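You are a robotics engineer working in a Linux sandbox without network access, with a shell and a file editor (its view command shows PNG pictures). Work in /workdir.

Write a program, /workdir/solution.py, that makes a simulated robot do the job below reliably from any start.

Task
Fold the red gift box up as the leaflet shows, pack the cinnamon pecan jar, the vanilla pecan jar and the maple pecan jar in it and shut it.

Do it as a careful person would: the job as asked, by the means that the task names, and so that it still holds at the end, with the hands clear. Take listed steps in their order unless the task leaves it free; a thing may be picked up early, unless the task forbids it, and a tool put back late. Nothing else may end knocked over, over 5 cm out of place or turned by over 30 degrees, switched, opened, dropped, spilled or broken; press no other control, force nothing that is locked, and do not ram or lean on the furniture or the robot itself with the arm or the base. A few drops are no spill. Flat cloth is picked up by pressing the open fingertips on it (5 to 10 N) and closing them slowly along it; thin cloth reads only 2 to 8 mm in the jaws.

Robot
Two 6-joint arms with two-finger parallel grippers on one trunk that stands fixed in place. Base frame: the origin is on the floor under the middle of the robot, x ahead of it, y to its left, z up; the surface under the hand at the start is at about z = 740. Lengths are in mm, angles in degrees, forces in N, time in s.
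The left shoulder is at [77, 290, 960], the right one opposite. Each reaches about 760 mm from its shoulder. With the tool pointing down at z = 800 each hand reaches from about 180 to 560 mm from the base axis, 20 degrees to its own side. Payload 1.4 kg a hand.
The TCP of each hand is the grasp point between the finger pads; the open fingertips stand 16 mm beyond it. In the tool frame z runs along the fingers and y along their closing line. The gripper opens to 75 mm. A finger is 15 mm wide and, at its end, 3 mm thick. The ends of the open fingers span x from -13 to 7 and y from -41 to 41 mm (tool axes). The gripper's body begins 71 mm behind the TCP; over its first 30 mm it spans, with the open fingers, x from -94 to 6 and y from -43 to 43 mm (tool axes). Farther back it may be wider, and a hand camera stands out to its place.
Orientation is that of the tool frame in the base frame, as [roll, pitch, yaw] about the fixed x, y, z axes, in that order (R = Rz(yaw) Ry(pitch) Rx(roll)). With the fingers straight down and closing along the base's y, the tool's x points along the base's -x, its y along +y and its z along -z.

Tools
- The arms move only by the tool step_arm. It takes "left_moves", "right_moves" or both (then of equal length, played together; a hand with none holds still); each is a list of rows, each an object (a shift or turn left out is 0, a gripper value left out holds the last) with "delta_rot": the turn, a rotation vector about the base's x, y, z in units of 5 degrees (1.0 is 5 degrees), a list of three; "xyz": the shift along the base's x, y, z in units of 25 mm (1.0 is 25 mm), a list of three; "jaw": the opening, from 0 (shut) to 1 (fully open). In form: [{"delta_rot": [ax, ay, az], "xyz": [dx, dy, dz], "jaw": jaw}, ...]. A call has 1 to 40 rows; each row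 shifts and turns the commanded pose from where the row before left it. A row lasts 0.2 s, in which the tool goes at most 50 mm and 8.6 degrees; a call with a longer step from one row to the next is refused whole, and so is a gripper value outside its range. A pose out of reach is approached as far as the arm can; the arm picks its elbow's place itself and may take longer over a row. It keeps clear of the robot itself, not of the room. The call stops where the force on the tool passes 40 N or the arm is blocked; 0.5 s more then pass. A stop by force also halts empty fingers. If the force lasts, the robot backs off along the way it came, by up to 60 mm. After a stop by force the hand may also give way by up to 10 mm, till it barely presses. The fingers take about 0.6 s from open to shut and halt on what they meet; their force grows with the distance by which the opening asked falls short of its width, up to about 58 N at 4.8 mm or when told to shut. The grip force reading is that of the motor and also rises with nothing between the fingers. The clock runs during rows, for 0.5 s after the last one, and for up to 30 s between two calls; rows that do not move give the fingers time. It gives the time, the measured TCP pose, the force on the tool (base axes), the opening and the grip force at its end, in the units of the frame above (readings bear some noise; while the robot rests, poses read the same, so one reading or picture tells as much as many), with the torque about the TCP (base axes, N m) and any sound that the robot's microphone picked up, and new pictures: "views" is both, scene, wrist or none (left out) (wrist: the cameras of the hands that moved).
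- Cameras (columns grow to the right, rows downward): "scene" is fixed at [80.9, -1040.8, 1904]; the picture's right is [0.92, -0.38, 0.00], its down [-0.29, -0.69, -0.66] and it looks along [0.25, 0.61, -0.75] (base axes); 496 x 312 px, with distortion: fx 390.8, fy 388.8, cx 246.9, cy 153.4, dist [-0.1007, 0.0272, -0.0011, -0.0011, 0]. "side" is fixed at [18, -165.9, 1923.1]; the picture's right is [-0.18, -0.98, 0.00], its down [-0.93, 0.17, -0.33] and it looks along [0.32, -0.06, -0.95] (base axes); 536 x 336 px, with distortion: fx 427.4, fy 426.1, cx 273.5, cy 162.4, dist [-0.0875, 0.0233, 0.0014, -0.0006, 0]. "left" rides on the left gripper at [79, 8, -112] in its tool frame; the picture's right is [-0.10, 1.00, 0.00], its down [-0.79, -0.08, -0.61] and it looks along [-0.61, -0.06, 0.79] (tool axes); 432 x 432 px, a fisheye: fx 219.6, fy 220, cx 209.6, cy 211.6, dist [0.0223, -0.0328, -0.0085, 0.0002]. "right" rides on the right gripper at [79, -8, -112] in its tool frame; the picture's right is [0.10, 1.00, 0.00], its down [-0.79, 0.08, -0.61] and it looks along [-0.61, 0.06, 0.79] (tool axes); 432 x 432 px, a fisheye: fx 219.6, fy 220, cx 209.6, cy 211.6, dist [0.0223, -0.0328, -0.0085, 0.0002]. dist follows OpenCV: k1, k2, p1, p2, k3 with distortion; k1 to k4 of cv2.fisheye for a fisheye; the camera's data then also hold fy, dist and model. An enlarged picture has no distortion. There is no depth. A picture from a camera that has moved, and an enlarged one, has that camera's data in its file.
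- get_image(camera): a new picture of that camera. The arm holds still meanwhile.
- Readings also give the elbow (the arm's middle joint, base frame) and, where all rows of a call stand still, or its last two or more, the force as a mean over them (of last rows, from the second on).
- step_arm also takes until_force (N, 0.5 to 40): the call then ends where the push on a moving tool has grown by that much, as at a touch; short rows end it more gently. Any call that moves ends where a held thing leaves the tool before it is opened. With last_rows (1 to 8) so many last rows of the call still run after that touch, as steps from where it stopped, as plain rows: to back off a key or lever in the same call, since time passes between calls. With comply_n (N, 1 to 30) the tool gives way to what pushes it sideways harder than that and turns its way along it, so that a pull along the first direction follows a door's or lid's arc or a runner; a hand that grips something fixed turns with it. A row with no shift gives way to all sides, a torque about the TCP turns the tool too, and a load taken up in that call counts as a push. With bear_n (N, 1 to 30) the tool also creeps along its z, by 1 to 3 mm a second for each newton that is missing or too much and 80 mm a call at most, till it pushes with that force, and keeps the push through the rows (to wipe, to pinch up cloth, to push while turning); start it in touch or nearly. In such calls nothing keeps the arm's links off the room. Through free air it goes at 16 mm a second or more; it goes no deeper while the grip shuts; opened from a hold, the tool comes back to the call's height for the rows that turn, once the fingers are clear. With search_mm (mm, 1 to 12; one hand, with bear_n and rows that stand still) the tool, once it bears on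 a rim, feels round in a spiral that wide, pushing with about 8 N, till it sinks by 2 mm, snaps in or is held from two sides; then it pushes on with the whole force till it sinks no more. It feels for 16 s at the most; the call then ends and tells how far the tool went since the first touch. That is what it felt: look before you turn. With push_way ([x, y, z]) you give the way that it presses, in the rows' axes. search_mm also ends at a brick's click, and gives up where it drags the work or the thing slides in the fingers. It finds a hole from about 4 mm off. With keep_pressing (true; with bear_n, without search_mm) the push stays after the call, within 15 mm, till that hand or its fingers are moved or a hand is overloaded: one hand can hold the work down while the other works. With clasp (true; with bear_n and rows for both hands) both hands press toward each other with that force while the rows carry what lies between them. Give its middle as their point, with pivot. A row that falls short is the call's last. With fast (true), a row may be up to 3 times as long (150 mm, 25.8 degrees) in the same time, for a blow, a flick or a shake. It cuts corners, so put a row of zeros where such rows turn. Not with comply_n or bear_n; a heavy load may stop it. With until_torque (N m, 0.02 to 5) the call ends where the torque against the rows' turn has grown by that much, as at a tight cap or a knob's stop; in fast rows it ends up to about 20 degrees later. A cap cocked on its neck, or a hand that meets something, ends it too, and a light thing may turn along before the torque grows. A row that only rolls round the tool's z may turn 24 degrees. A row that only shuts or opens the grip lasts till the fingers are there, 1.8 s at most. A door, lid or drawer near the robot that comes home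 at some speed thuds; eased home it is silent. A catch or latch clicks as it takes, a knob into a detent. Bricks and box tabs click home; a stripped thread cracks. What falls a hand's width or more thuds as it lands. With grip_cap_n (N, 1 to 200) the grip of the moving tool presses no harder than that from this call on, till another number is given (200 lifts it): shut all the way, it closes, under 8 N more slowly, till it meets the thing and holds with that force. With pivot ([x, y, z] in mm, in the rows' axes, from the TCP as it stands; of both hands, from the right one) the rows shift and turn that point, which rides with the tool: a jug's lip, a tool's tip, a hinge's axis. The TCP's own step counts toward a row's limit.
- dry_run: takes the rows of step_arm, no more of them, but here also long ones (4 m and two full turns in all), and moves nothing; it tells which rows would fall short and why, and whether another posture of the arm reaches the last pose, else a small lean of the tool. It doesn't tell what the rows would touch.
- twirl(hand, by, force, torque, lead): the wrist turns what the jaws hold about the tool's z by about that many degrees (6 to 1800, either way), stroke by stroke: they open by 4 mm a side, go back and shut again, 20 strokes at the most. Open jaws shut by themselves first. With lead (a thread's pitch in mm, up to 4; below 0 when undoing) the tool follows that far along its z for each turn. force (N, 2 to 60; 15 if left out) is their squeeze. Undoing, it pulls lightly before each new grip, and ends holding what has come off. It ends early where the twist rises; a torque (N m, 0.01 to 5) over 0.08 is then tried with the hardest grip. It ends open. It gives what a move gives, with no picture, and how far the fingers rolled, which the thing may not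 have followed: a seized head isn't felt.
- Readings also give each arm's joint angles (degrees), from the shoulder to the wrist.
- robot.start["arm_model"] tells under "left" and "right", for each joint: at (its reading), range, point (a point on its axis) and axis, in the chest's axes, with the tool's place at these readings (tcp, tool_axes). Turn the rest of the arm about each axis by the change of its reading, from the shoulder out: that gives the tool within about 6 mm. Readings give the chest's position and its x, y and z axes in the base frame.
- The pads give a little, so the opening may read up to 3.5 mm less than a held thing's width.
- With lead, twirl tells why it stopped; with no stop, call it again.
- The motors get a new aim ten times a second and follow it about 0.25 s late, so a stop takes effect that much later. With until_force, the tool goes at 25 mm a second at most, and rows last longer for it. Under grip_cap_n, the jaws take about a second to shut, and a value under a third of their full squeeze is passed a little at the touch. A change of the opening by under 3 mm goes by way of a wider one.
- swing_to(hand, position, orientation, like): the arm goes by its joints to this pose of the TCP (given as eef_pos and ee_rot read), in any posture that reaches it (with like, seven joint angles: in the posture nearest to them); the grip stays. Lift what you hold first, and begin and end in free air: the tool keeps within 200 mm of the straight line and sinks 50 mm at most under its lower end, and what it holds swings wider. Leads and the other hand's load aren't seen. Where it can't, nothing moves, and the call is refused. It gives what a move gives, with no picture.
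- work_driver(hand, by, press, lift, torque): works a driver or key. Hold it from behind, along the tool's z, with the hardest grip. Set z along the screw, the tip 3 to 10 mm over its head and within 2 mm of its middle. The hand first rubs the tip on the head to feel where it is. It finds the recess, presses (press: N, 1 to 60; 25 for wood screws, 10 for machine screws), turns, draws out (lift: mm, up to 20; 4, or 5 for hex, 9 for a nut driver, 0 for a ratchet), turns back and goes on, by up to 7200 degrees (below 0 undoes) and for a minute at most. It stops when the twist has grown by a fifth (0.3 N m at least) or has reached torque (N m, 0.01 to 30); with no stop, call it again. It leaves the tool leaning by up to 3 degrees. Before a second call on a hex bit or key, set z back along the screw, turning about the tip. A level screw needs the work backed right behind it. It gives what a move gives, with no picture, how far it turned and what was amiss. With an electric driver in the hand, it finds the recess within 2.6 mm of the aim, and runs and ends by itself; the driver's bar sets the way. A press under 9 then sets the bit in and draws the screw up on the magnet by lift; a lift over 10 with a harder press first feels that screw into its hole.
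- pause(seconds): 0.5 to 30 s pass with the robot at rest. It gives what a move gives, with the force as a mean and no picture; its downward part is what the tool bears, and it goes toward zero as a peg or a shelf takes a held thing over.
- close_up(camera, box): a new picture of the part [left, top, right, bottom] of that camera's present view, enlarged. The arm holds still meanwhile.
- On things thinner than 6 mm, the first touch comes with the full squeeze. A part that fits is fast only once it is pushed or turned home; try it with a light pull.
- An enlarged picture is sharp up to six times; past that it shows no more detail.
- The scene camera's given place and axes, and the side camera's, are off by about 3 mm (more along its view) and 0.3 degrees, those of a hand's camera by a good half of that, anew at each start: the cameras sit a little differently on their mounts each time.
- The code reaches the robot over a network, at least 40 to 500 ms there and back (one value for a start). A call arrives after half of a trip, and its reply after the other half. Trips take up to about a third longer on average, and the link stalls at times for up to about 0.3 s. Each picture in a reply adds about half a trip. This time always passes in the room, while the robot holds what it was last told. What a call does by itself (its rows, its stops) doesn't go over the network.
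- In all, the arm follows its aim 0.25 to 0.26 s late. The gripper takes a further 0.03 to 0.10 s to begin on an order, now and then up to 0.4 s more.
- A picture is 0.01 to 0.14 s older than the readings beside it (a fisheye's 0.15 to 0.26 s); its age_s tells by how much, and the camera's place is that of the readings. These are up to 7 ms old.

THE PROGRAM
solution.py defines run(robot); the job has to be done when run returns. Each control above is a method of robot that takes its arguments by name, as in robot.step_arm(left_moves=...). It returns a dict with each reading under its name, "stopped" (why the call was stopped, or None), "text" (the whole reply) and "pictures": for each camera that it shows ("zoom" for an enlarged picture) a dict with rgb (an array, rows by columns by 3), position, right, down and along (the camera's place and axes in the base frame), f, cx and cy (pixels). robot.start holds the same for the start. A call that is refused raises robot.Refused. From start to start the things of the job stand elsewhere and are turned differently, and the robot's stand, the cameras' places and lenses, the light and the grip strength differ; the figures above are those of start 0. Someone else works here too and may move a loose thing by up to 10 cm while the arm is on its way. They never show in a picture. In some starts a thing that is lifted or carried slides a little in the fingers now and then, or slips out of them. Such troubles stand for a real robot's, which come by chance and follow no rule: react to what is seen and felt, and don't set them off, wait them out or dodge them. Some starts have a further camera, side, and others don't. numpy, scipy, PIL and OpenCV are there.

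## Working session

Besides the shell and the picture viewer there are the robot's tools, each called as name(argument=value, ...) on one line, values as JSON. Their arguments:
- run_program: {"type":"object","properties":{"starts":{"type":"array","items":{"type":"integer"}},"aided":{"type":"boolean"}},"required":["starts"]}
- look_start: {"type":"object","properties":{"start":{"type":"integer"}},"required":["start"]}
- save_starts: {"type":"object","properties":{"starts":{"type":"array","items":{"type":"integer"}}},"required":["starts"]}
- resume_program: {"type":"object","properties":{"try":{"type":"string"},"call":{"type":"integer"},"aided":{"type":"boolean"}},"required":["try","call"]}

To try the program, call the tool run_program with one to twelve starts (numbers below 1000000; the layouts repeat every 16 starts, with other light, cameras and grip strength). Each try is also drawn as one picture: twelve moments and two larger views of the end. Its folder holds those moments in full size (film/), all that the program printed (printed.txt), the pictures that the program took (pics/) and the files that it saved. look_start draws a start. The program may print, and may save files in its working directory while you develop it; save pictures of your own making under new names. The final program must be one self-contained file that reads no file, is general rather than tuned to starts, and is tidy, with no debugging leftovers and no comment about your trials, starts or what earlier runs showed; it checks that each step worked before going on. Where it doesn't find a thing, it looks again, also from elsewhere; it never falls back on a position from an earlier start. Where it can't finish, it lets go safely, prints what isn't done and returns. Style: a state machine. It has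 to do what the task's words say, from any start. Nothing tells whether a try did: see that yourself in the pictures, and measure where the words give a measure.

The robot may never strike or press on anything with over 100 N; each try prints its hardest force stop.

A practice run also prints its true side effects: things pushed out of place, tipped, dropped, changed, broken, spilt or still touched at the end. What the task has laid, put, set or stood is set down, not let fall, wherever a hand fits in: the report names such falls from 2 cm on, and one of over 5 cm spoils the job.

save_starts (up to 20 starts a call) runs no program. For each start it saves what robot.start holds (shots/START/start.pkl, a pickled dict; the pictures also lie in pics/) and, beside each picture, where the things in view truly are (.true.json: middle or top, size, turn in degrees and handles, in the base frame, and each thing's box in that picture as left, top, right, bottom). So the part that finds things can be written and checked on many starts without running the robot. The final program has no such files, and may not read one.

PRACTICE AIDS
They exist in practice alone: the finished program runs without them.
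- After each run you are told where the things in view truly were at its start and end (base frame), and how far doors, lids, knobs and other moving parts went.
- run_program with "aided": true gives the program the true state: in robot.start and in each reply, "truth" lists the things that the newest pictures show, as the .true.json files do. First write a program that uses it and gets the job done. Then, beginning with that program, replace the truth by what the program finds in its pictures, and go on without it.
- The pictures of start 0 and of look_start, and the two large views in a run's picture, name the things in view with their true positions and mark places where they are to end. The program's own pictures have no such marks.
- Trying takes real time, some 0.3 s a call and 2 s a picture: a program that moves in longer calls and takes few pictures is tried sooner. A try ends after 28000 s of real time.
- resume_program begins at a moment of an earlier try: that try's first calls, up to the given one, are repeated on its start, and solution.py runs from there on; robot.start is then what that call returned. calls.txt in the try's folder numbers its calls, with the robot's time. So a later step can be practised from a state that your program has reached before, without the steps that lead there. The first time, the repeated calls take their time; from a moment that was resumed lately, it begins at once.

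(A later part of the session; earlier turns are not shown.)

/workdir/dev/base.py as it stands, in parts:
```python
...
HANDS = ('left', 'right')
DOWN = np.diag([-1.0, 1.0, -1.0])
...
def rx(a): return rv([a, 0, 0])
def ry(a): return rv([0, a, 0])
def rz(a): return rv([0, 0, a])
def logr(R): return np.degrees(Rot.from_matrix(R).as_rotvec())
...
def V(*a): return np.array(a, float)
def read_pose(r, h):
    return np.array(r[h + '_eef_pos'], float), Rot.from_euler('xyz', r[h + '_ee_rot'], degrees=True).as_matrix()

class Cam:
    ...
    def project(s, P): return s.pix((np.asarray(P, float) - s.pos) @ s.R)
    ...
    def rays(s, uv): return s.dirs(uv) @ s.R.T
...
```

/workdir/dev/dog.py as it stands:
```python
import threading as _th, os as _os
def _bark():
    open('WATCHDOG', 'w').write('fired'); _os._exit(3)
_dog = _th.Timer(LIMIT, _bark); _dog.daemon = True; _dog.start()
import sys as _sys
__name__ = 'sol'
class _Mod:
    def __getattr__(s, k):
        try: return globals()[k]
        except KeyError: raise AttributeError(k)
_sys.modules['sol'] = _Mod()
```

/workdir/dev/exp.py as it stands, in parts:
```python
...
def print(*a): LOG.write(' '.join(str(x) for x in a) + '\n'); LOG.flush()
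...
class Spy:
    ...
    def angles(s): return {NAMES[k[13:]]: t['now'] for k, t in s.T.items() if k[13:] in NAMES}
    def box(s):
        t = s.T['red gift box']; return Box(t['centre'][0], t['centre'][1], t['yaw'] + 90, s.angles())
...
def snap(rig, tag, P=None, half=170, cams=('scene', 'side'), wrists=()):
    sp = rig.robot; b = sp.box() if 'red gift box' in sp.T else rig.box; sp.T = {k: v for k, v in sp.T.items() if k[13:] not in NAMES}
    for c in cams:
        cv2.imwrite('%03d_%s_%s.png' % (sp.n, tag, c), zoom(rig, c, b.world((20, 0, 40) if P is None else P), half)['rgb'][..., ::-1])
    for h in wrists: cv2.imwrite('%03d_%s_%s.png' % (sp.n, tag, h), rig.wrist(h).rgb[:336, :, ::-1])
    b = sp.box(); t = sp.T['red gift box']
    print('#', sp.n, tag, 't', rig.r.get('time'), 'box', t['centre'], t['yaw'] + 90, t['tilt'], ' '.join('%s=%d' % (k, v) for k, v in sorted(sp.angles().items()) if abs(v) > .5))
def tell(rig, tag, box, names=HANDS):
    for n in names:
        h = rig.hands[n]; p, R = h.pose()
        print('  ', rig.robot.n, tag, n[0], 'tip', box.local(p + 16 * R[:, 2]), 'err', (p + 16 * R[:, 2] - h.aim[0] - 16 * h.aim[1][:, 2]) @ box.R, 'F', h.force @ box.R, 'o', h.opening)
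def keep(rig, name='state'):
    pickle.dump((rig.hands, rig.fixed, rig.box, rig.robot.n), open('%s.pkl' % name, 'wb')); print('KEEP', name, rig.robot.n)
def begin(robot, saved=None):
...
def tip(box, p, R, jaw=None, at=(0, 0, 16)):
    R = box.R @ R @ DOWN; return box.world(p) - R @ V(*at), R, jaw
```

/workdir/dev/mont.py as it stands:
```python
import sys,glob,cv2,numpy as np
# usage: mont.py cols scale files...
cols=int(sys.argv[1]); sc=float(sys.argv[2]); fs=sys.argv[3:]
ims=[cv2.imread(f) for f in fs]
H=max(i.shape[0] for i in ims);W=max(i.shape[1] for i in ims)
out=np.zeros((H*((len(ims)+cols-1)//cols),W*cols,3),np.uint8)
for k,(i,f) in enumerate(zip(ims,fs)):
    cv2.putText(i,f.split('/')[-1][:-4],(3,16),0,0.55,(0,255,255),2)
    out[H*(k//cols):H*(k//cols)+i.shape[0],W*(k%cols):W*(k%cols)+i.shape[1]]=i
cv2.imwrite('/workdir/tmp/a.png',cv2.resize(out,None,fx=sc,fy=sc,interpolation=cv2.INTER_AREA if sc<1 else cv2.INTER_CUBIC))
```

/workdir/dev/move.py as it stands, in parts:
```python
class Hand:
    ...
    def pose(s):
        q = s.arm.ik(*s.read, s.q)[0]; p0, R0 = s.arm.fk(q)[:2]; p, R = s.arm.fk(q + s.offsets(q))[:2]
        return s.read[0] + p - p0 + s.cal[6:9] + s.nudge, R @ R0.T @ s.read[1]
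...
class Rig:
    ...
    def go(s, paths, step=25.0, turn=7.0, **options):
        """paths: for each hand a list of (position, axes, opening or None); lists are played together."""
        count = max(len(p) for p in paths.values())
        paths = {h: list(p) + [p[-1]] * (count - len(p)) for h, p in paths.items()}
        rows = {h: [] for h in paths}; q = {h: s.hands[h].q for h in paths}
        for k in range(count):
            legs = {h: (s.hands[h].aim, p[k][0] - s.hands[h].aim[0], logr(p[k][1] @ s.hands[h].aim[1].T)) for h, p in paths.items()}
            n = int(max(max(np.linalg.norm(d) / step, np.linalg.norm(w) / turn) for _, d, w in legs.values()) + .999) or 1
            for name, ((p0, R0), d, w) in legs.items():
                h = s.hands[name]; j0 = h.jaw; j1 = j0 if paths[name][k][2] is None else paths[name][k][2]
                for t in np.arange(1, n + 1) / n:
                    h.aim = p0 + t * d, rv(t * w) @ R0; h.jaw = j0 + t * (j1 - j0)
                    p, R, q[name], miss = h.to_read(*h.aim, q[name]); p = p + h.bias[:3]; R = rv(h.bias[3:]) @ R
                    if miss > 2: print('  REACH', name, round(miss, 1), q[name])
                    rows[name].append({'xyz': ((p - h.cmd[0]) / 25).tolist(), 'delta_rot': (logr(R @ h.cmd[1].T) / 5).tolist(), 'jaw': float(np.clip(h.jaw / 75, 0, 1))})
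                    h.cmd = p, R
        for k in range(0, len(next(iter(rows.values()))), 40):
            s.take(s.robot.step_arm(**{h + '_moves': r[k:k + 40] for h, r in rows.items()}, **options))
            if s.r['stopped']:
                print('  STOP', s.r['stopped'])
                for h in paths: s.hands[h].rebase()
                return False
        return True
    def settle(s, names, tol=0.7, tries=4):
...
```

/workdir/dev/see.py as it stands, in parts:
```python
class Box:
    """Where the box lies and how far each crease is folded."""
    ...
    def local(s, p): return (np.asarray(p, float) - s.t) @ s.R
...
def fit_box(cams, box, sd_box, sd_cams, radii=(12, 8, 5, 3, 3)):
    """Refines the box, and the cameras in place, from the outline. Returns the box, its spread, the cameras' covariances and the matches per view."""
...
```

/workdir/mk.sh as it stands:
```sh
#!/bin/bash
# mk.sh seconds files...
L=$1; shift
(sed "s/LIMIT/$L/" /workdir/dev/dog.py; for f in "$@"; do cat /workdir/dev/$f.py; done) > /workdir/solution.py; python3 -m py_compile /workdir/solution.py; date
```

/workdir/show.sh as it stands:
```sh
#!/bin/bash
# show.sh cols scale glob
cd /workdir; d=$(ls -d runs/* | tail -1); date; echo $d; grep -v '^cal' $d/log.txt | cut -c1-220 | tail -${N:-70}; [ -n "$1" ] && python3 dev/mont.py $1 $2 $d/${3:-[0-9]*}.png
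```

```bash
/workdir/show.sh 4 0.7 '*up*'
```

```text
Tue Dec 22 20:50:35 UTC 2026
runs/007_start0
   25 z6 l tip [ 0.1 50.5  7.3] err [0.1 0.5 1.3] F [ 0.1 -0.7  1.4] o 30.2
   26 z3 l tip [-0.3 50.3  4.4] err [-0.3  0.3  1.4] F [0.4 0.7 0.9] o 30.2
   27 z0 l tip [-0.2 50.3  3.4] err [-0.2  0.3  3.4] F [-0.2  0.5  5.9] o 30.2
   28 z-3 l tip [-1.6 49.8  2.6] err [-1.6 -0.2  5.6] F [ 0.1  1.3 12. ] o 30.1
   29 z-6 l tip [-1.9 49.9  2. ] err [-1.9 -0.1  8. ] F [ 2.9  0.7 18.1] o 30.1
===== A
# 30 A t 27.5 box [343.0, -43.0, 741.0] 11.0 0 
   z 0 [  -0.2 -245.3    0.1] [-1.4  0.1  4.4]
   z -2 [  -0.5 -245.4   -0.1] [-1.1  0.8  7.5]
   z -4 [  -0.6 -245.3   -0.4] [-2.   0.5 11.6]
   push [  -0.3 -243.2   -0.5] [ 3.3 -4.8 11.7]
   a 1 [  -0.1 -243.4    0.7] [ 1.  -3.7  1.1]
   a 3 [   0.3 -237.7    4.3] [ 3.2 -2.2 -0.8]
   a 6 [  -0.  -234.9   10.3] [-0.3 -1.  -1.9]
# 41 Aup t 38.1 box [343.0, -43.0, 741.0] 11.0 0 innerR=0 topR=1
===== B
# 43 B t 39.3 box [343.0, -43.0, 741.0] 11.0 0 innerR=0 topR=1
   z 0 [   0.1 -244.8    1.2] [-0.5  0.6  1.3]
   z -2 [  -0.5 -244.9   -0.5] [-1.8 -0.3  4.2]
   z -4 [  -0.8 -244.8   -0.8] [-1.2 -2.1  6.9]
   push [  -0.8 -242.    -1. ] [-1.  -9.7 12. ]
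   a 1 [   1.1 -236.3    0.7] [-0.8 -1.1  1.4]
   a 3 [   1.  -235.6    2.5] [ 1.8 -2.4 -2.1]
   a 6 [   1.  -235.3    9.3] [ 2.4 -2.  -1.6]
# 56 Bup t 51.8 box [343.0, -43.0, 741.0] 11.0 0 innerR=1 outerR=4 topR=2
===== C
# 58 C t 52.9 box [343.0, -43.0, 741.0] 11.0 0 innerR=1 topR=0
   z 0 [  -0.9 -245.2    0.2] [-0.5 -1.2  1.6]
   z -2 [  -1.1 -245.1   -1.1] [-3.1 -0.6  4.7]
   z -4 [  -1.2 -245.    -1.4] [-2.5 -0.5  7.9]
   push [  -0.9 -242.9   -1.5] [ 0.3 -7.4 13.3]
   a 1 [  -0.6 -239.    -0. ] [ 1.9 -4.2 -2.2]
   a 3 [  -0.7 -239.1    3.1] [ 1.2 -2.  -0.5]
   a 6 [  -0.5 -238.6    9.9] [-0.5 -3.  -2.1]
# 69 Cup t 65.9 box [343.0, -43.0, 741.0] 11.0 0 innerR=1 outerR=3 topR=1
===== D
# 71 D t 67.1 box [343.0, -43.0, 741.0] 11.0 0 innerR=1 topR=1
   z 0 [   0.3 -246.     0.2] [ 0.1 -1.   1.1]
   z -2 [   0.1 -245.6   -0.5] [-1.2 -0.2  5.8]
   z -4 [   0.  -245.5   -1. ] [-2.3 -0.2 10.4]
   push [   0.1 -243.7   -0.7] [ 2.6 -4.8  8.6]
   a 1 [   0.3 -238.4    0.6] [ 2.  -1.4 -1.9]
   a 3 [   0.5 -237.6    4.3] [ 1.  -1.4 -1.7]
   a 6 [   0.7 -237.2   10.8] [ 0.1 -3.3 -0.8]
# 82 Dup t 79.7 box [343.0, -43.0, 741.0] 11.0 0 innerR=1 outerR=3 topR=2
```

View /workdir/tmp/a.png

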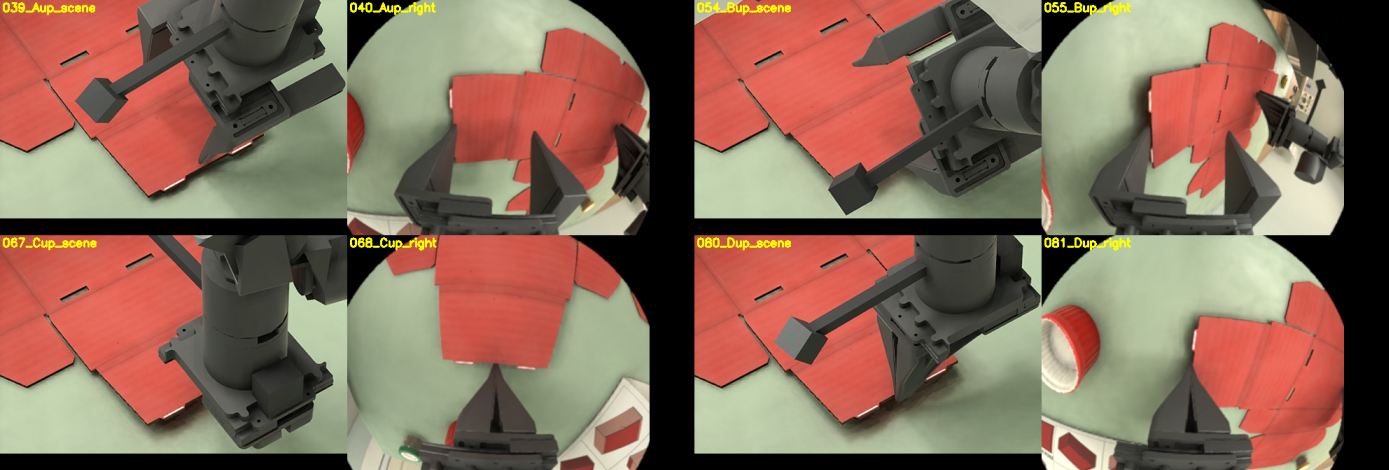

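```bash
cd /workdir
cat > dev/e5.py <<'EOF'
def run(robot):
    rig = begin(robot, '006_start0/state'); box = rig.box; L, Rt = rig.hands['left'], rig.hands['right']
    RL = rx(-8)
    RR = rz(90); at = (0, -3, 16)
    def T(x, z, R=RR): return tip(box, (x, -65, z), R, 0, at)
    def arc(r, a, R=RR): return T(-56.5 - r * np.cos(np.radians(a)), r * np.sin(np.radians(a)), R)
    def see(tag): print('   tip', box.local(Rt.pose()[0] + Rt.pose()[1] @ at), Rt.force @ box.R); snap(rig, tag, (-60, 0, 20), 110, ('side',))
    rig.go({'left': [tip(box, (40, 70, 12), RL, 30)], 'right': [tip(box, (0, -240, 50), rx(0), 0), T(-127, 8)]}); rig.settle(HANDS)
    rig.go({'left': [tip(box, (40, 70, -3), RL)], 'right': [T(-127, -1)]})
    rig.go({'right': [T(-116, 0)] + [arc(60, a) for a in (5, 10, 20, 30, 40)]}, step=4); see('a40')
    rig.go({'right': [arc(80, 35)]}); see('rel40')
    a0 = rig.robot.angles().get('front', 20); R2 = ry(-35) @ rz(90)
    for top in (90, 120, 150):
        rig.go({'right': [T(-135, 80, R2), arc(80, max(a0 - 20, 3), R2), arc(58, max(a0 - 20, 3), R2)] + [arc(56, a, R2 if a < 100 else RR) for a in np.linspace(a0, top, 6)]}, step=15); see('a%d' % top)
        rig.go({'right': [arc(56, top - 25), arc(85, top - 40)]}); see('rel%d' % top)
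        a0 = rig.robot.angles().get('front', 20)
    rig.robot.pause(seconds=8); see('later')
    keep(rig)
EOF
./mk.sh 400 base model see move exp e5
```

```text
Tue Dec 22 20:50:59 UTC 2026
```

resume_program(try="006_start0", call=19, aided=true)

```text
start 0: the program ran to its end; ended at 47 s after 23 calls; force stops 0; side effects: gift box is still touched; picture: runs/008_start0/film.png
truly, at the start (base frame, mm): red gift box middle [343.0, -43.0, 741.0], turned -79.0 degrees; cinnamon pecan jar middle [578.0, 121.0, 761.0], turned -10.0 degrees; red gift box inside top [347.0, -42.0, 743.0], turned -79.0 degrees; vanilla pecan jar middle [331.0, 439.0, 761.0], turned -167.0 degrees; maple pecan jar middle [287.0, -488.0, 761.0], turned -29.0 degrees; red gift box left wall top middle [311.0, 126.0, 741.0], turned to 0.0 degrees (shut 90.0, open 0.0); red gift box left outer wall middle [318.0, 91.0, 741.0], turned to -0.0 degrees (shut 90.0, open 0.0); red gift box left inner wall middle [305.0, 161.0, 741.0], turned to 0.0 degrees (shut 90.0, open 0.0); red gift box right front ear middle [281.0, -182.0, 741.0], turned to -0.0 degrees (shut 90.0, open 0.0); red gift box front wall middle [256.0, -60.0, 741.0], turned to 0.0 degrees (shut 90.0, open 0.0); red gift box right outer wall middle [369.0, -176.0, 741.0], turned to -0.0 degrees (shut 90.0, open 0.0); red gift box left back ear middle [406.0, 96.0, 741.0], turned to 0.0 degrees (shut 90.0, open 0.0); red gift box left front ear middle [234.0, 63.0, 741.0], turned to -0.0 degrees (shut 90.0, open 0.0); red gift box right wall top middle [376.0, -212.0, 741.0], turned to 0.0 degrees (shut 90.0, open 0.0); red gift box right back ear middle [453.0, -149.0, 741.0], turned to 0.0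 degrees (shut 90.0, open 0.0); red gift box back wall middle [431.0, -26.0, 741.0], turned to -0.0 degrees (shut 90.0, open 0.0)
truly, at the end (base frame, mm): red gift box middle [343.0, -43.0, 741.0], turned -79.0 degrees; cinnamon pecan jar middle [578.0, 121.0, 761.0], turned -10.0 degrees; red gift box inside top [347.0, -42.0, 743.0], turned -79.0 degrees; vanilla pecan jar middle [331.0, 439.0, 761.0], turned -167.0 degrees; maple pecan jar middle [287.0, -488.0, 761.0], turned -29.0 degrees; red gift box left back ear middle [406.0, 96.0, 742.0], turned to 0.0 degrees (shut 90.0, open 0.0); red gift box left outer wall middle [318.0, 91.0, 742.0], turned to 0.0 degrees (shut 90.0, open 0.0); red gift box back wall middle [431.0, -26.0, 741.0], turned to 0.0 degrees (shut 90.0, open 0.0); red gift box left wall top middle [311.0, 126.0, 742.0], turned to -0.0 degrees (shut 90.0, open 0.0); red gift box right front ear middle [281.0, -182.0, 742.0], turned to -0.0 degrees (shut 90.0, open 0.0); red gift box front wall middle [256.0, -60.0, 742.0], turned to -0.0 degrees (shut 90.0, open 0.0); red gift box left inner wall middle [304.0, 160.0, 742.0], turned to -0.0 degrees (shut 90.0, open 0.0); red gift box left front ear middle [234.0, 63.0, 742.0], turned to 0.0 degrees (shut 90.0, open 0.0); red gift box left lid wing middle [495.0, 104.0, 741.0], turned to 0.0 degrees (shut 90.0, open 0.0); red gift box lid middle [517.0, -10.0, 742.0], turned to -0.0 degrees (shut 90.0, open 0.0); red gift box right outer wall middle [369.0, -176.0, 742.0], turned to -0.0 degrees (shut 90.0, open 0.0)
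truly, parts that move: red gift box left wall top turns from 90 (shut) to 0 (open) degrees: 0 at the start, 0 to 0 on the way, -0 at the end; red gift box left outer wall turns from 90 (shut) to 0 (open) degrees: -0 at the start, -0 to -0 on the way, 0 at the end; red gift box left inner wall turns from 90 (shut) to 0 (open) degrees: 0 at the start, 0 to 0 on the way, -0 at the end; red gift box right front ear turns from 90 (shut) to 0 (open) degrees: -0 at the start, -0 to -0 on the way, -0 at the end; red gift box front wall turns from 90 (shut) to 0 (open) degrees: 0 at the start, 0 to 0 on the way, -0 at the end; red gift box right outer wall turns from 90 (shut) to 0 (open) degrees: -0 at the start, -0 to -0 on the way, -0 at the end; red gift box left back ear turns from 90 (shut) to 0 (open) degrees: 0 at the start, 0 to 0 on the way, 0 at the end; red gift box left front ear turns from 90 (shut) to 0 (open) degrees: -0 at the start, -0 to -0 on the way, 0 at the end
```

```bash
/workdir/show.sh 3 0.7
```

```text
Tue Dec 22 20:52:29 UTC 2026
runs/008_start0
   tip [-102.6  -63.9   36.4] [-0.5  1.5 -2.2]
# 26 a40 t 30.4 box [343.0, -43.0, 741.0] 11.0 0 
   tip [-121.   -63.6   44.4] [ 1.9  2.2 -2. ]
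# 28 rel40 t 31.3 box [343.0, -43.0, 741.0] 11.0 0 
   > 29 right hand out of reach, approached as far as the arm can: row 4 (row 4: the arm would meet the robot's body; short by 6.0 mm and 6.0 degrees)
   tip [-129.7  -65.    65.7] [ 1.5  1.9 -0.8]
# 30 a90 t 32.8 box [343.0, -43.0, 741.0] 11.0 0 
   > 31 right hand out of reach, approached as far as the arm can: row 7 (row 7: the arm would meet the robot's body; short by 9.0 mm and 0.0 degrees)
   tip [-175.5  -65.4   71.9] [2.5 1.7 0.4]
# 32 rel90 t 34.8 box [343.0, -43.0, 741.0] 11.0 0 
   > 33 right hand out of reach, approached as far as the arm can: row 1 (row 1: the arm would meet the robot's body; short by 7.0 mm and 7.0 degrees)
   tip [-175.5  -65.4   71.9] [ 2.8  1.4 -1.5]
# 34 a120 t 35.7 box [343.0, -43.0, 741.0] 11.0 0 
   > 35 right hand out of reach, approached as far as the arm can: row 1 (row 1: the arm would meet the robot's body; short by 24.0 mm and 0.0 degrees)
   tip [-175.7  -65.5   71.9] [ 2.   0.1 -0.7]
# 36 rel120 t 36.5 box [343.0, -43.0, 741.0] 11.0 0 
   > 37 right hand out of reach, approached as far as the arm can: row 1 (row 1: the arm would meet the robot's body; short by 15.0 mm and 7.0 degrees)
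   tip [-175.7  -65.5   71.9] [ 1.7  1.  -1.1]
# 38 a150 t 37.4 box [343.0, -43.0, 741.0] 11.0 0 
   > 39 right hand out of reach, approached as far as the arm can: row 1 (row 1: the arm would meet the robot's body; short by 24.0 mm and 0.0 degrees)
   tip [-175.7  -65.5   71.9] [ 2.6  0.4 -1.4]
# 40 rel150 t 38.3 box [343.0, -43.0, 741.0] 11.0 0 
   tip [-175.7  -65.5   71.9] [ 2.6  0.4 -1.4]
# 42 later t 38.3 box [343.0, -43.0, 741.0] 11.0 0 
KEEP state 42
```

View /workdir/tmp/a.png

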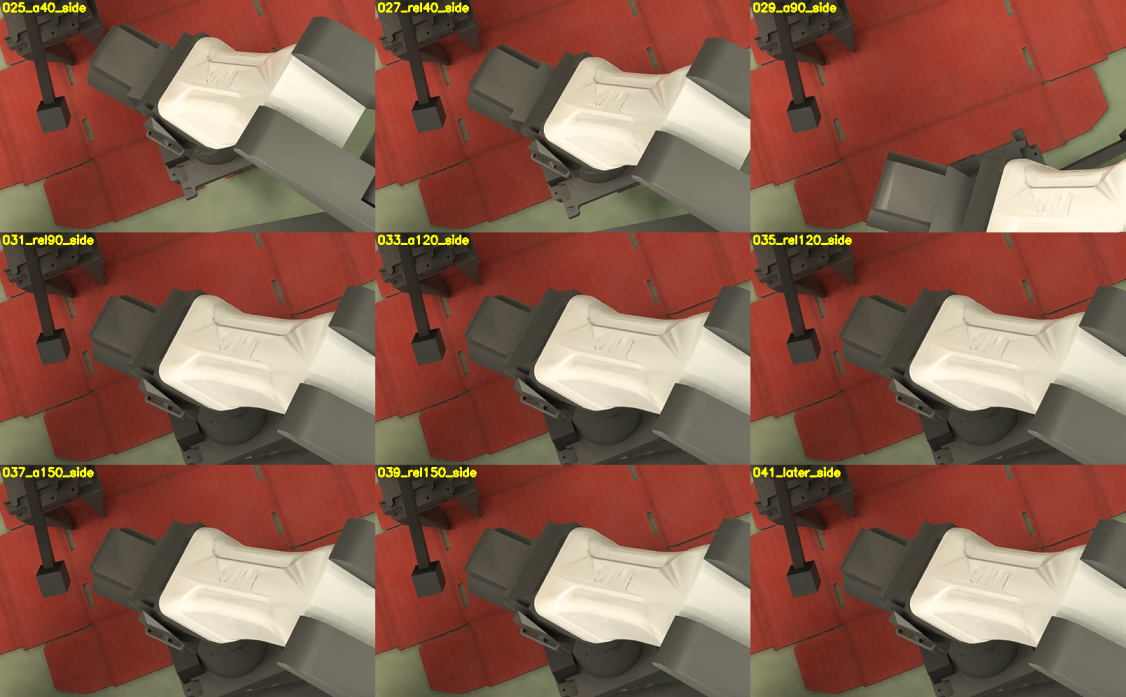

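```bash
cd /workdir; timeout 60 python3 - <<'EOF'
exec(open('dev/base.py').read())
def tri(obs):
    A=np.zeros((3,3));b=np.zeros(3)
    for s,c,uv in obs:
        C=Cam(pickle.load(open('shots/%d/start.pkl'%s,'rb'))['pictures'][c]);d=C.rays(V(*uv));M=np.eye(3)-np.outer(d,d);A+=M;b+=M@C.pos
    return np.linalg.solve(A,b).round()
print('front right top',tri([(2,'side',(1514-1080,283)),(2,'scene',(1208-1080,274)),(13,'scene',(737-540,1217-1020))]))
print('front right bottom',tri([(13,'scene',(739-540,1235-1020)),(3,'scene',(1762-1620,170))]))
EOF
python3 - <<'EOF'
s=open('dev/move.py').read()
s=s.replace("if s.r['stopped']:","if s.r['stopped'] or 'out of reach' in s.r['text']:")
open('dev/move.py','w').write(s)
EOF
cat > dev/e6.py <<'EOF'
def run(robot):
    rig = begin(robot); box = rig.box; L, Rt = rig.hands['left'], rig.hands['right']; keep(rig)
    RL = rx(-8)
    RR = ry(-40) @ rz(90); at = (0, 37.5, 16)
    def T(x, z, R=RR): return tip(box, (x, -65, z), R, 75, at)
    def arc(r, a, R=RR): return T(-56.5 - r * np.cos(np.radians(a)), r * np.sin(np.radians(a)), R)
    def where(t): print('   tip', t, box.local(Rt.pose()[0] + Rt.pose()[1] @ at), Rt.force @ box.R)
    def see(tag): where(tag); snap(rig, tag, (-60, 0, 20), 110, ('scene',), ['right'])
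    rig.go({'left': [tip(box, (40, 85, 12), RL, 30)], 'right': [T(-126, 8)]}); rig.settle(HANDS)
    rig.go({'left': [tip(box, (40, 85, -3), RL)], 'right': [T(-126, -2)]}); where('down')
    rig.go({'right': [T(-116, 0)]}, step=3); where('push')
    rig.go({'right': [T(-114, 3)]}, step=2); where('push2')
    rig.go({'right': [T(-108, 6)]}, step=2); see('in')
    rig.go({'right': [arc(52, a) for a in (10, 20, 30, 40)]}, step=8); see('a40')
    rig.go({'right': [arc(52, 6)]}); see('rel40')
    for top in (90, 125):
        rig.go({'right': [arc(52, a, RR if a < 100 else ry(-15) @ rz(90)) for a in np.linspace(30, top, 5)]}, step=15); see('a%d' % top)
        rig.go({'right': [arc(52, a) for a in np.linspace(top - 20, 30, 4)]}); see('rel%d' % top)
    rig.robot.pause(seconds=5); see('later')
    keep(rig, 'front')
EOF
./mk.sh 400 base model see move exp e6
```

```text
front right top [ 164. -383.  835.]
front right bottom [ 152. -431.  791.]
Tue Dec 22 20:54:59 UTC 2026
```

run_program(starts=[9], aided=true)

```text
start 9: the program ran to its end; ended at 60 s after 46 calls; force stops 0; side effects: gift box is still touched; picture: runs/009_start9/film.png
truly, at the start (base frame, mm): red gift box middle [388.0, 30.0, 741.0], turned -82.0 degrees; cinnamon pecan jar middle [518.0, 240.0, 761.0], turned -59.0 degrees; red gift box inside top [392.0, 31.0, 743.0], turned -82.0 degrees; vanilla pecan jar middle [604.0, 217.0, 761.0], turned 11.0 degrees; maple pecan jar middle [361.0, -273.0, 761.0], turned -90.0 degrees; red gift box right front ear middle [319.0, -106.0, 741.0], turned to -0.0 degrees (shut 90.0, open 0.0); red gift box right outer wall middle [407.0, -104.0, 741.0], turned to -0.0 degrees (shut 90.0, open 0.0); red gift box front wall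 middle [300.0, 18.0, 741.0], turned to 0.0 degrees (shut 90.0, open 0.0); red gift box right wall top middle [412.0, -140.0, 741.0], turned to 0.0 degrees (shut 90.0, open 0.0); red gift box right inner wall middle [417.0, -175.0, 741.0], turned to 0.0 degrees (shut 90.0, open 0.0); red gift box right back ear middle [492.0, -81.0, 741.0], turned to 0.0 degrees (shut 90.0, open 0.0); large flame ring middle [355.0, 380.0, 749.0], turned -81.0 degrees; red gift box back wall middle [476.0, 43.0, 741.0], turned to -0.0 degrees (shut 90.0, open 0.0); red gift box left front ear middle [284.0, 142.0, 741.0], turned to -0.0 degrees (shut 90.0, open 0.0); red gift box left outer wall middle [369.0, 165.0, 741.0], turned to -0.0 degrees (shut 90.0, open 0.0); red gift box right lid wing middle [579.0, -60.0, 741.0], turned to 0.0 degrees (shut 90.0, open 0.0)
truly, at the end (base frame, mm): red gift box middle [392.0, 29.0, 741.0], turned -80.0 degrees; cinnamon pecan jar middle [518.0, 240.0, 761.0], turned -59.0 degrees; red gift box inside top [396.0, 30.0, 743.0], turned -80.0 degrees; vanilla pecan jar middle [604.0, 217.0, 761.0], turned 11.0 degrees; maple pecan jar middle [361.0, -273.0, 761.0], turned -90.0 degrees; red gift box left back ear middle [457.0, 167.0, 742.0], turned to 0.0 degrees (shut 90.0, open 0.0); red gift box left outer wall middle [368.0, 163.0, 742.0], turned to 0.1 degrees (shut 90.0, open 0.0); red gift box front wall middle [304.0, 14.0, 742.0], turned to -0.0 degrees (shut 90.0, open 0.0); red gift box right front ear middle [327.0, -109.0, 742.0], turned to 0.0 degrees (shut 90.0, open 0.0); red gift box left wall top middle [362.0, 198.0, 742.0], turned to -0.0 degrees (shut 90.0, open 0.0); red gift box back wall middle [480.0, 45.0, 741.0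], turned to 0.0 degrees (shut 90.0, open 0.0); red gift box left inner wall middle [356.0, 233.0, 742.0], turned to -0.0 degrees (shut 90.0, open 0.0); red gift box right outer wall middle [415.0, -105.0, 742.0], turned to -0.0 degrees (shut 90.0, open 0.0); red gift box left front ear middle [284.0, 137.0, 742.0], turned to 0.0 degrees (shut 90.0, open 0.0); red gift box left lid wing middle [546.0, 174.0, 742.0], turned to 0.0 degrees (shut 90.0, open 0.0); red gift box right wall top middle [422.0, -140.0, 742.0], turned to 0.0 degrees (shut 90.0, open 0.0)
truly, parts that move: red gift box right front ear turns from 90 (shut) to 0 (open) degrees: -0 at the start, -0 to -0 on the way, 0 at the end; red gift box right outer wall turns from 90 (shut) to 0 (open) degrees: -0 at the start, -0 to -0 on the way, -0 at the end; red gift box front wall turns from 90 (shut) to 0 (open) degrees: 0 at the start, 0 to 0 on the way, -0 at the end; red gift box right wall top turns from 90 (shut) to 0 (open) degrees: 0 at the start, 0 to 0 on the way, 0 at the end; red gift box right inner wall turns from 90 (shut) to 0 (open) degrees: 0 at the start, 0 to 0 on the way, 0 at the end; red gift box right back ear turns from 90 (shut) to 0 (open) degrees: 0 at the start, 0 to 0 on the way, -0 at the end; red gift box back wall turns from 90 (shut) to 0 (open) degrees: -0 at the start, -0 to -0 on the way, 0 at the end; red gift box left front ear turns from 90 (shut) to 0 (open) degrees: -0 at the start, -0 to -0 on the way, 0 at the end
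```

```bash
/workdir/show.sh 4 0.7 '*scene'
```

```text
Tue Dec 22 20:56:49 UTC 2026
runs/009_start9
[ 0.2  0.6 -0.5 -1.7  1.   0.3 -8.3 -0.   2.8  0.8  0.6]
[ 0.1 -0.1  0.3  2.5 -0.1 -0.6 13.  -1.8 -1.4  0.9  0.9]
KEEP state 15
   tip down [-125.   -66.9    4.3] [-12.1  -1.5  20.2]
   tip push [-123.3  -68.2    4.3] [-20.8   0.8  27.3]
   tip push2 [-123.1  -68.2    4.7] [-19.   -0.5  24.7]
   tip in [-122.5  -68.5    4.7] [-19.5   1.   23.1]
# 25 in t 33.8 box [388.0, 30.0, 741.0] 8.0 0 
   tip a40 [-97.  -64.6  33.1] [ 0.5  2.3 -2.8]
# 28 a40 t 37.1 box [392.0, 29.0, 741.0] 10.0 0 
   tip rel40 [-107.4  -65.6    7.8] [-1.6 -0.7  4.5]
# 31 rel40 t 39.3 box [392.0, 29.0, 741.0] 10.0 0 
   tip a90 [-54.9 -64.2  53.6] [-2.3 -2.5  0.9]
# 34 a90 t 42.4 box [392.0, 29.0, 741.0] 10.0 0 
   tip rel90 [-100.5  -65.    26.9] [ 0.5 -1.2  1.5]
# 37 rel90 t 45.1 box [392.0, 29.0, 741.0] 10.0 0 
   tip a125 [-25.8 -63.5  44. ] [-2.9 -1.5  0.8]
# 40 a125 t 49.1 box [392.0, 29.0, 741.0] 10.0 0 
   tip rel125 [-100.7  -63.8   27.9] [ 0.2 -0.2  1.4]
# 43 rel125 t 52.4 box [392.0, 29.0, 741.0] 10.0 0 
   tip later [-100.7  -63.8   27.9] [ 0.2 -0.2  1.4]
# 46 later t 52.4 box [392.0, 29.0, 741.0] 10.0 0 
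KEEP front 46
```

View /workdir/tmp/a.png

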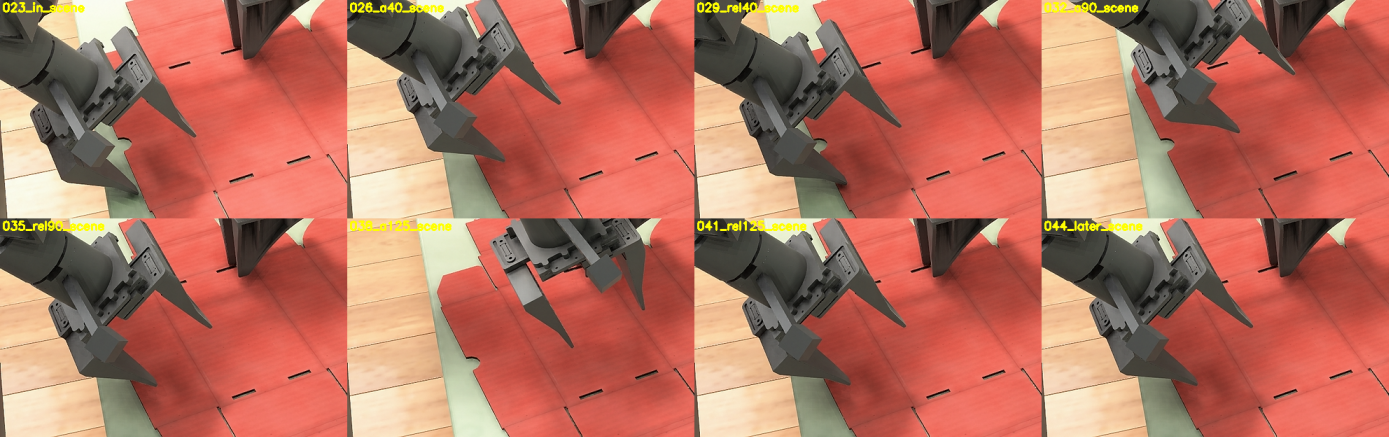

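```bash
cd /workdir
cat > dev/e7.py <<'EOF'
def run(robot):
    rig = begin(robot, '009_start9/state'); box = rig.box; L, Rt = rig.hands['left'], rig.hands['right']
    RL = rx(-8)
    RR = ry(-35) @ rz(90); at = (0, 37.5, 16)
    def T(x, z, R=RR): return tip(box, (x, -65, z), R, 75, at)
    def arc(r, a, R=RR, z0=0): return T(-56.5 - r * np.cos(np.radians(a)), z0 + r * np.sin(np.radians(a)), R)
    def where(t): p = box.local(Rt.pose()[0] + Rt.pose()[1] @ at); print('   tip', t, p, Rt.force @ box.R); return p
    def see(tag): where(tag); snap(rig, tag, (-60, 0, 20), 110, ('scene',), ['right'])
    rig.go({'left': [tip(box, (40, 85, 12), RL, 30)], 'right': [T(-127, 10)]}); rig.settle(HANDS)
    rig.go({'left': [tip(box, (40, 85, -3), RL)]})
    rig.go({'right': [T(-127, -6)]}, step=1, until_force=3); z0 = where('touch')[2]
    rig.go({'right': [T(-127, z0 + 1)]}); where('up1')
    for x in (-125, -123, -121, -119, -117):
        rig.go({'right': [T(x, z0 + 1)]}, step=2); where(x)
    for z in (2, 3, 5, 8):
        rig.go({'right': [T(-116, z0 + z)]}, step=2); where(z)
    see('in')
    if rig.robot.angles().get('front', 0) < 1: return
    rig.go({'right': [arc(55, a) for a in (15, 20, 30, 40)]}, step=8); see('a40')
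    rig.go({'right': [arc(55, 8)]}); see('rel40')
    for top in (90, 125):
        rig.go({'right': [arc(52, a, RR if a < 100 else ry(-15) @ rz(90)) for a in np.linspace(30, top, 5)]}, step=15); see('a%d' % top)
        rig.go({'right': [arc(52, a) for a in np.linspace(top - 20, 30, 4)]}); see('rel%d' % top)
    rig.robot.pause(seconds=5); see('later')
    keep(rig, 'front')
EOF
./mk.sh 400 base model see move exp e7
```

```text
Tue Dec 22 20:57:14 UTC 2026
```

resume_program(try="009_start9", call=15, aided=true)

```text
start 9: the program ran to its end; ended at 46 s after 20 calls; force stops 0; side effects: gift box is still touched; picture: runs/010_start9/film.png
truly, at the start (base frame, mm): red gift box middle [388.0, 30.0, 741.0], turned -82.0 degrees; cinnamon pecan jar middle [518.0, 240.0, 761.0], turned -59.0 degrees; red gift box inside top [392.0, 31.0, 743.0], turned -82.0 degrees; vanilla pecan jar middle [604.0, 217.0, 761.0], turned 11.0 degrees; maple pecan jar middle [361.0, -273.0, 761.0], turned -90.0 degrees; red gift box right front ear middle [319.0, -106.0, 741.0], turned to -0.0 degrees (shut 90.0, open 0.0); red gift box right outer wall middle [407.0, -104.0, 741.0], turned to -0.0 degrees (shut 90.0, open 0.0); red gift box front wall middle [300.0, 18.0, 741.0], turned to 0.0 degrees (shut 90.0, open 0.0); red gift box right wall top middle [412.0, -140.0, 741.0], turned to 0.0 degrees (shut 90.0, open 0.0); red gift box right inner wall middle [417.0, -175.0, 741.0], turned to 0.0 degrees (shut 90.0, open 0.0); red gift box right back ear middle [492.0, -81.0, 741.0], turned to 0.0 degrees (shut 90.0, open 0.0); large flame ring middle [355.0, 380.0, 749.0], turned -81.0 degrees; red gift box back wall middle [476.0, 43.0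, 741.0], turned to -0.0 degrees (shut 90.0, open 0.0); red gift box left front ear middle [284.0, 142.0, 741.0], turned to -0.0 degrees (shut 90.0, open 0.0); red gift box left outer wall middle [369.0, 165.0, 741.0], turned to -0.0 degrees (shut 90.0, open 0.0); red gift box right lid wing middle [579.0, -60.0, 741.0], turned to 0.0 degrees (shut 90.0, open 0.0)
truly, at the end (base frame, mm): red gift box middle [390.0, 30.0, 741.0], turned -81.0 degrees; cinnamon pecan jar middle [518.0, 240.0, 761.0], turned -59.0 degrees; red gift box inside top [394.0, 31.0, 743.0], turned -81.0 degrees; vanilla pecan jar middle [604.0, 217.0, 761.0], turned 11.0 degrees; maple pecan jar middle [361.0, -273.0, 761.0], turned -90.0 degrees; red gift box left back ear middle [457.0, 167.0, 742.0], turned to 0.0 degrees (shut 90.0, open 0.0); red gift box left outer wall middle [369.0, 165.0, 742.0], turned to 0.0 degrees (shut 90.0, open 0.0); red gift box right front ear middle [323.0, -107.0, 742.0], turned to 0.0 degrees (shut 90.0, open 0.0); red gift box front wall middle [302.0, 17.0, 742.0], turned to -0.0 degrees (shut 90.0, open 0.0); red gift box left wall top middle [364.0, 200.0, 742.0], turned to -0.0 degrees (shut 90.0, open 0.0); red gift box back wall middle [478.0, 44.0, 741.0], turned to 0.0 degrees (shut 90.0, open 0.0); red gift box right outer wall middle [411.0, -104.0, 742.0], turned to -0.0 degrees (shut 90.0, open 0.0); red gift box left inner wall middle [358.0, 235.0, 742.0], turned to -0.0 degrees (shut 90.0, open 0.0); red gift box left front ear middle [284.0, 140.0, 742.0], turned to 0.0 degrees (shut 90.0, open 0.0); red gift box left lid wing middle [547.0, 172.0, 742.0], turned to 0.0 degrees (shut 90.0, open 0.0); red gift box right wall top middle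 [417.0, -140.0, 742.0], turned to -0.0 degrees (shut 90.0, open 0.0)
truly, parts that move: red gift box right front ear turns from 90 (shut) to 0 (open) degrees: -0 at the start, -0 to -0 on the way, 0 at the end; red gift box right outer wall turns from 90 (shut) to 0 (open) degrees: -0 at the start, -0 to -0 on the way, -0 at the end; red gift box front wall turns from 90 (shut) to 0 (open) degrees: 0 at the start, 0 to 0 on the way, -0 at the end; red gift box right wall top turns from 90 (shut) to 0 (open) degrees: 0 at the start, 0 to 0 on the way, -0 at the end; red gift box right inner wall turns from 90 (shut) to 0 (open) degrees: 0 at the start, 0 to 0 on the way, 0 at the end; red gift box right back ear turns from 90 (shut) to 0 (open) degrees: 0 at the start, 0 to 0 on the way, 0 at the end; red gift box back wall turns from 90 (shut) to 0 (open) degrees: -0 at the start, -0 to -0 on the way, 0 at the end; red gift box left front ear turns from 90 (shut) to 0 (open) degrees: -0 at the start, -0 to -0 on the way, 0 at the end
```

```bash
/workdir/show.sh 4 0.7 '*scene'
```

```text
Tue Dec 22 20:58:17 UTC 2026
runs/010_start9
   > 23 stopped in row 9 (right hand): the force on the tool changed by as much as was asked; the commanded pose now lies on the row's line, as far along as the tool got
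  STOP stopped in row 9 (right hand): the force on the tool changed by as much as was asked; the commanded pose now lies on the row's line, as far along as the tool got
   tip touch [-127.4  -65.6    5.4] [-0.3  0.5  1.6]
   tip up1 [-126.4  -65.1    6.4] [ 0.5 -1.1 -0.2]
   tip -125 [-125.3  -65.9    5.9] [-0.3 -0.6 -0.6]
   tip -123 [-123.5  -67.     6.2] [-2.2 -2.7  0.9]
   tip -121 [-121.7  -65.5    6.7] [-1.9 -0.8  0.1]
   tip -119 [-120.8  -65.9    6.4] [-3.6 -2.3  2.9]
   tip -117 [-119.3  -67.1    6.6] [-3.8 -1.6  3.3]
   tip 2 [-118.3  -67.6    6.7] [-2.8 -3.2  3.9]
   tip 3 [-118.1  -67.1    7.7] [-0.8 -0.1 -0.7]
   tip 5 [-117.6  -67.1    8. ] [-1.2  0.2 -1.3]
   tip 8 [-116.   -64.6   12.7] [ 0.9  1.3 -1.3]
   tip in [-116.   -64.6   12.7] [ 0.9  1.3 -1.3]
# 35 in t 44.8 box [390.0, 30.0, 741.0] 9.0 0 
```

```bash
cd /workdir; cat > dev/off.py <<'EOF'
for _f in ('base','model','see','move'): exec(open('/workdir/dev/%s.py'%_f).read())
import json,glob,copy,sys
np.set_printoptions(precision=1, suppress=True, linewidth=200)
def load(f):
    c=Cam(json.load(open(f[:-3]+'json')));c.rgb=cv2.imread(f)[...,::-1];return c
EOF
timeout 100 python3 - <<'EOF'
exec(open('dev/off.py').read())
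st=pickle.load(open('shots/9/start.pkl','rb'));c0=Cam(st['pictures']['right']); p,R=read_pose(st,'right');Rc=R.T@c0.R; pc=R.T@(c0.pos-p)
print(pc)
for f,b in [(sorted(glob.glob('runs/010_start9/pics/*right.png'))[-1],Box(390,30,9))]+[(f,Box(388,30,8)) for f in sorted(glob.glob('runs/009_start9/pics/*right.png'))[6:7]]:
    c=load(f);_,_,cov,h=fit_box([c],b,np.zeros(19),[(15,5)],(30,24,16,10,6,4,3))
    R=c.R@Rc.T;p=c.pos-R@pc;print(f,h,b.local(p+R@V(0,37.5,16)),np.sqrt(np.diag(cov[0])),logr(b.R.T@R@(ry(-35)@rz(90)@DOWN).T))
ims=[]
for s in (0,2,5,9,11,14):
  for h in ('right',):
    st=pickle.load(open('shots/%d/start.pkl'%s,'rb'));c=Cam(st['pictures'][h]); p,R=read_pose(st,h)
    im=cv2.resize(c.rgb[170:230,135:290,::-1],None,fx=4,fy=4,interpolation=cv2.INTER_CUBIC)
    for y in(-40.5,-37.5,37.5,40.5):
      for x in (6.5,-7):
        u=(c.project(p+R@V(x,y,16))-(135,170)+.5)*4;cv2.circle(im,(int(u[0]),int(u[1])),2,(0,255,255),-1)
    ims.append(im)
cv2.imwrite('tmp/a.png',np.vstack([np.hstack(ims[i:i+2]) for i in (0,2,4)]))
EOF
```

```text
[  79.4   -7.3 -112.4]
runs/010_start9/pics/043_right.png [198] [-118.5  -64.3    9.8] [0.3 0.4 0.6 0.1 0.1 0.1] [-0.6  0.4 -0.8]
runs/009_start9/pics/030_right.png [213] [-124.1  -67.6    3. ] [0.3 0.4 0.6 0.1 0.1 0.1] [-1.1 -1.5  2. ]
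```

View /workdir/tmp/a.png

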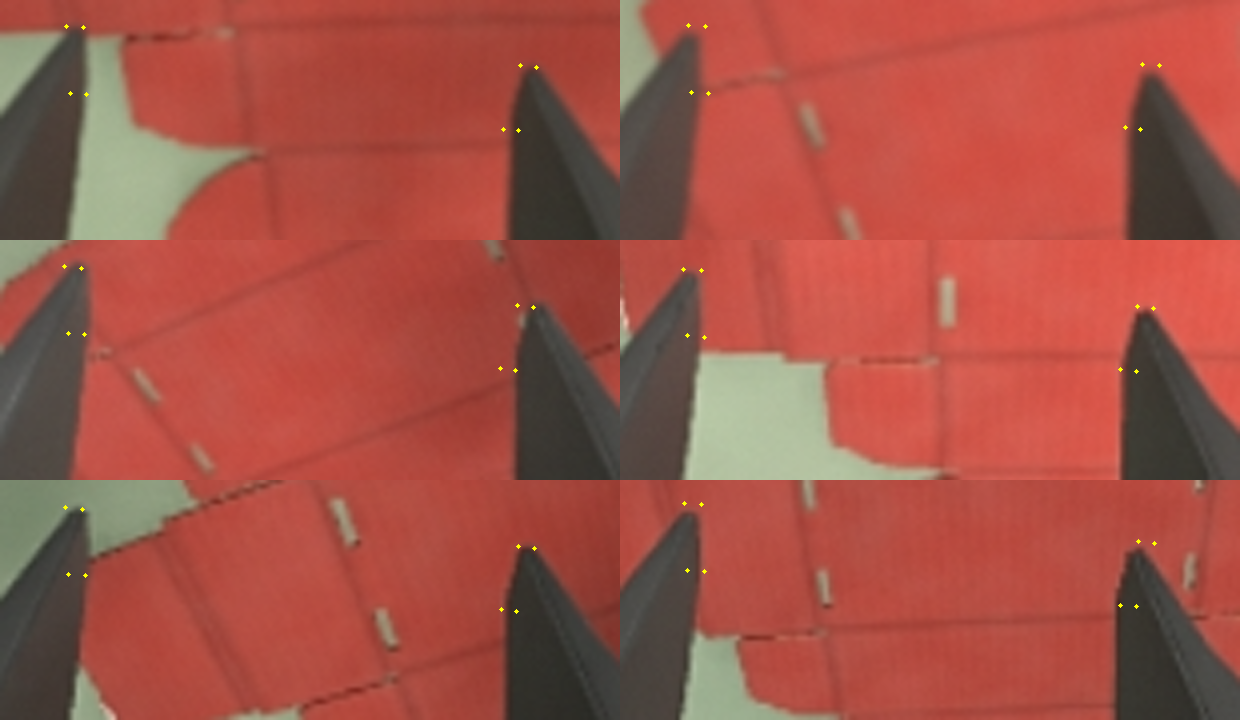

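```bash
cd /workdir
cat > dev/e7.py <<'EOF'
def run(robot):
    rig = begin(robot, '009_start9/state'); box = rig.box; L, Rt = rig.hands['left'], rig.hands['right']
    RL = rz(-90)
    RR = rz(90); at = (0, 3, 16)
    def T(x, z, R=RR): return tip(box, (x, -45, z), R, 0, at)
    def arc(r, a, R=RR, z0=0): return T(-56.5 - r * np.cos(np.radians(a)), z0 + r * np.sin(np.radians(a)), R)
    def where(t): p = box.local(Rt.pose()[0] + Rt.pose()[1] @ at); print('   tip', t, p, Rt.force @ box.R); return p
    def see(tag): where(tag); snap(rig, tag, (-60, 0, 20), 110, ('scene',))
    rig.go({'left': [tip(box, (10, 85, 12), RL, 75)], 'right': [T(-127, 8)]}); rig.settle(HANDS)
    rig.go({'left': [tip(box, (10, 85, -3), RL)]}); tell(rig, 'hold', box)
    rig.go({'right': [T(-127, -6)]}, step=1, until_force=3); z0 = where('touch')[2]
    for x in (-124, -121, -119, -117):
        rig.go({'right': [T(x, z0 + .5)]}, step=2); where(x)
    for z in (2, 3, 5, 8):
        rig.go({'right': [T(-116, z0 + z)]}, step=2); where(z)
    see('in')
    if rig.robot.angles().get('front', 5) < 1: return
    rig.go({'right': [arc(60, a, RR, z0) for a in (15, 20, 30, 40)]}, step=8); see('a40')
    rig.go({'right': [arc(75, 35)]}); see('rel40')
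    R2 = ry(-35) @ rz(90)
    rig.go({'right': [arc(75, 5, R2), arc(58, 5, R2)]})
    for top in (90, 125):
        rig.go({'right': [arc(55, a, R2 if a < 100 else ry(-15) @ rz(90)) for a in np.linspace(20, top, 5)]}, step=15); see('a%d' % top)
        rig.go({'right': [arc(55, a, R2) for a in np.linspace(top - 20, 20, 4)]}); see('rel%d' % top)
    rig.robot.pause(seconds=5); see('later')
    keep(rig, 'front')
EOF
./mk.sh 400 base model see move exp e7
```

```text
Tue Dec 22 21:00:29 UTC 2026
```

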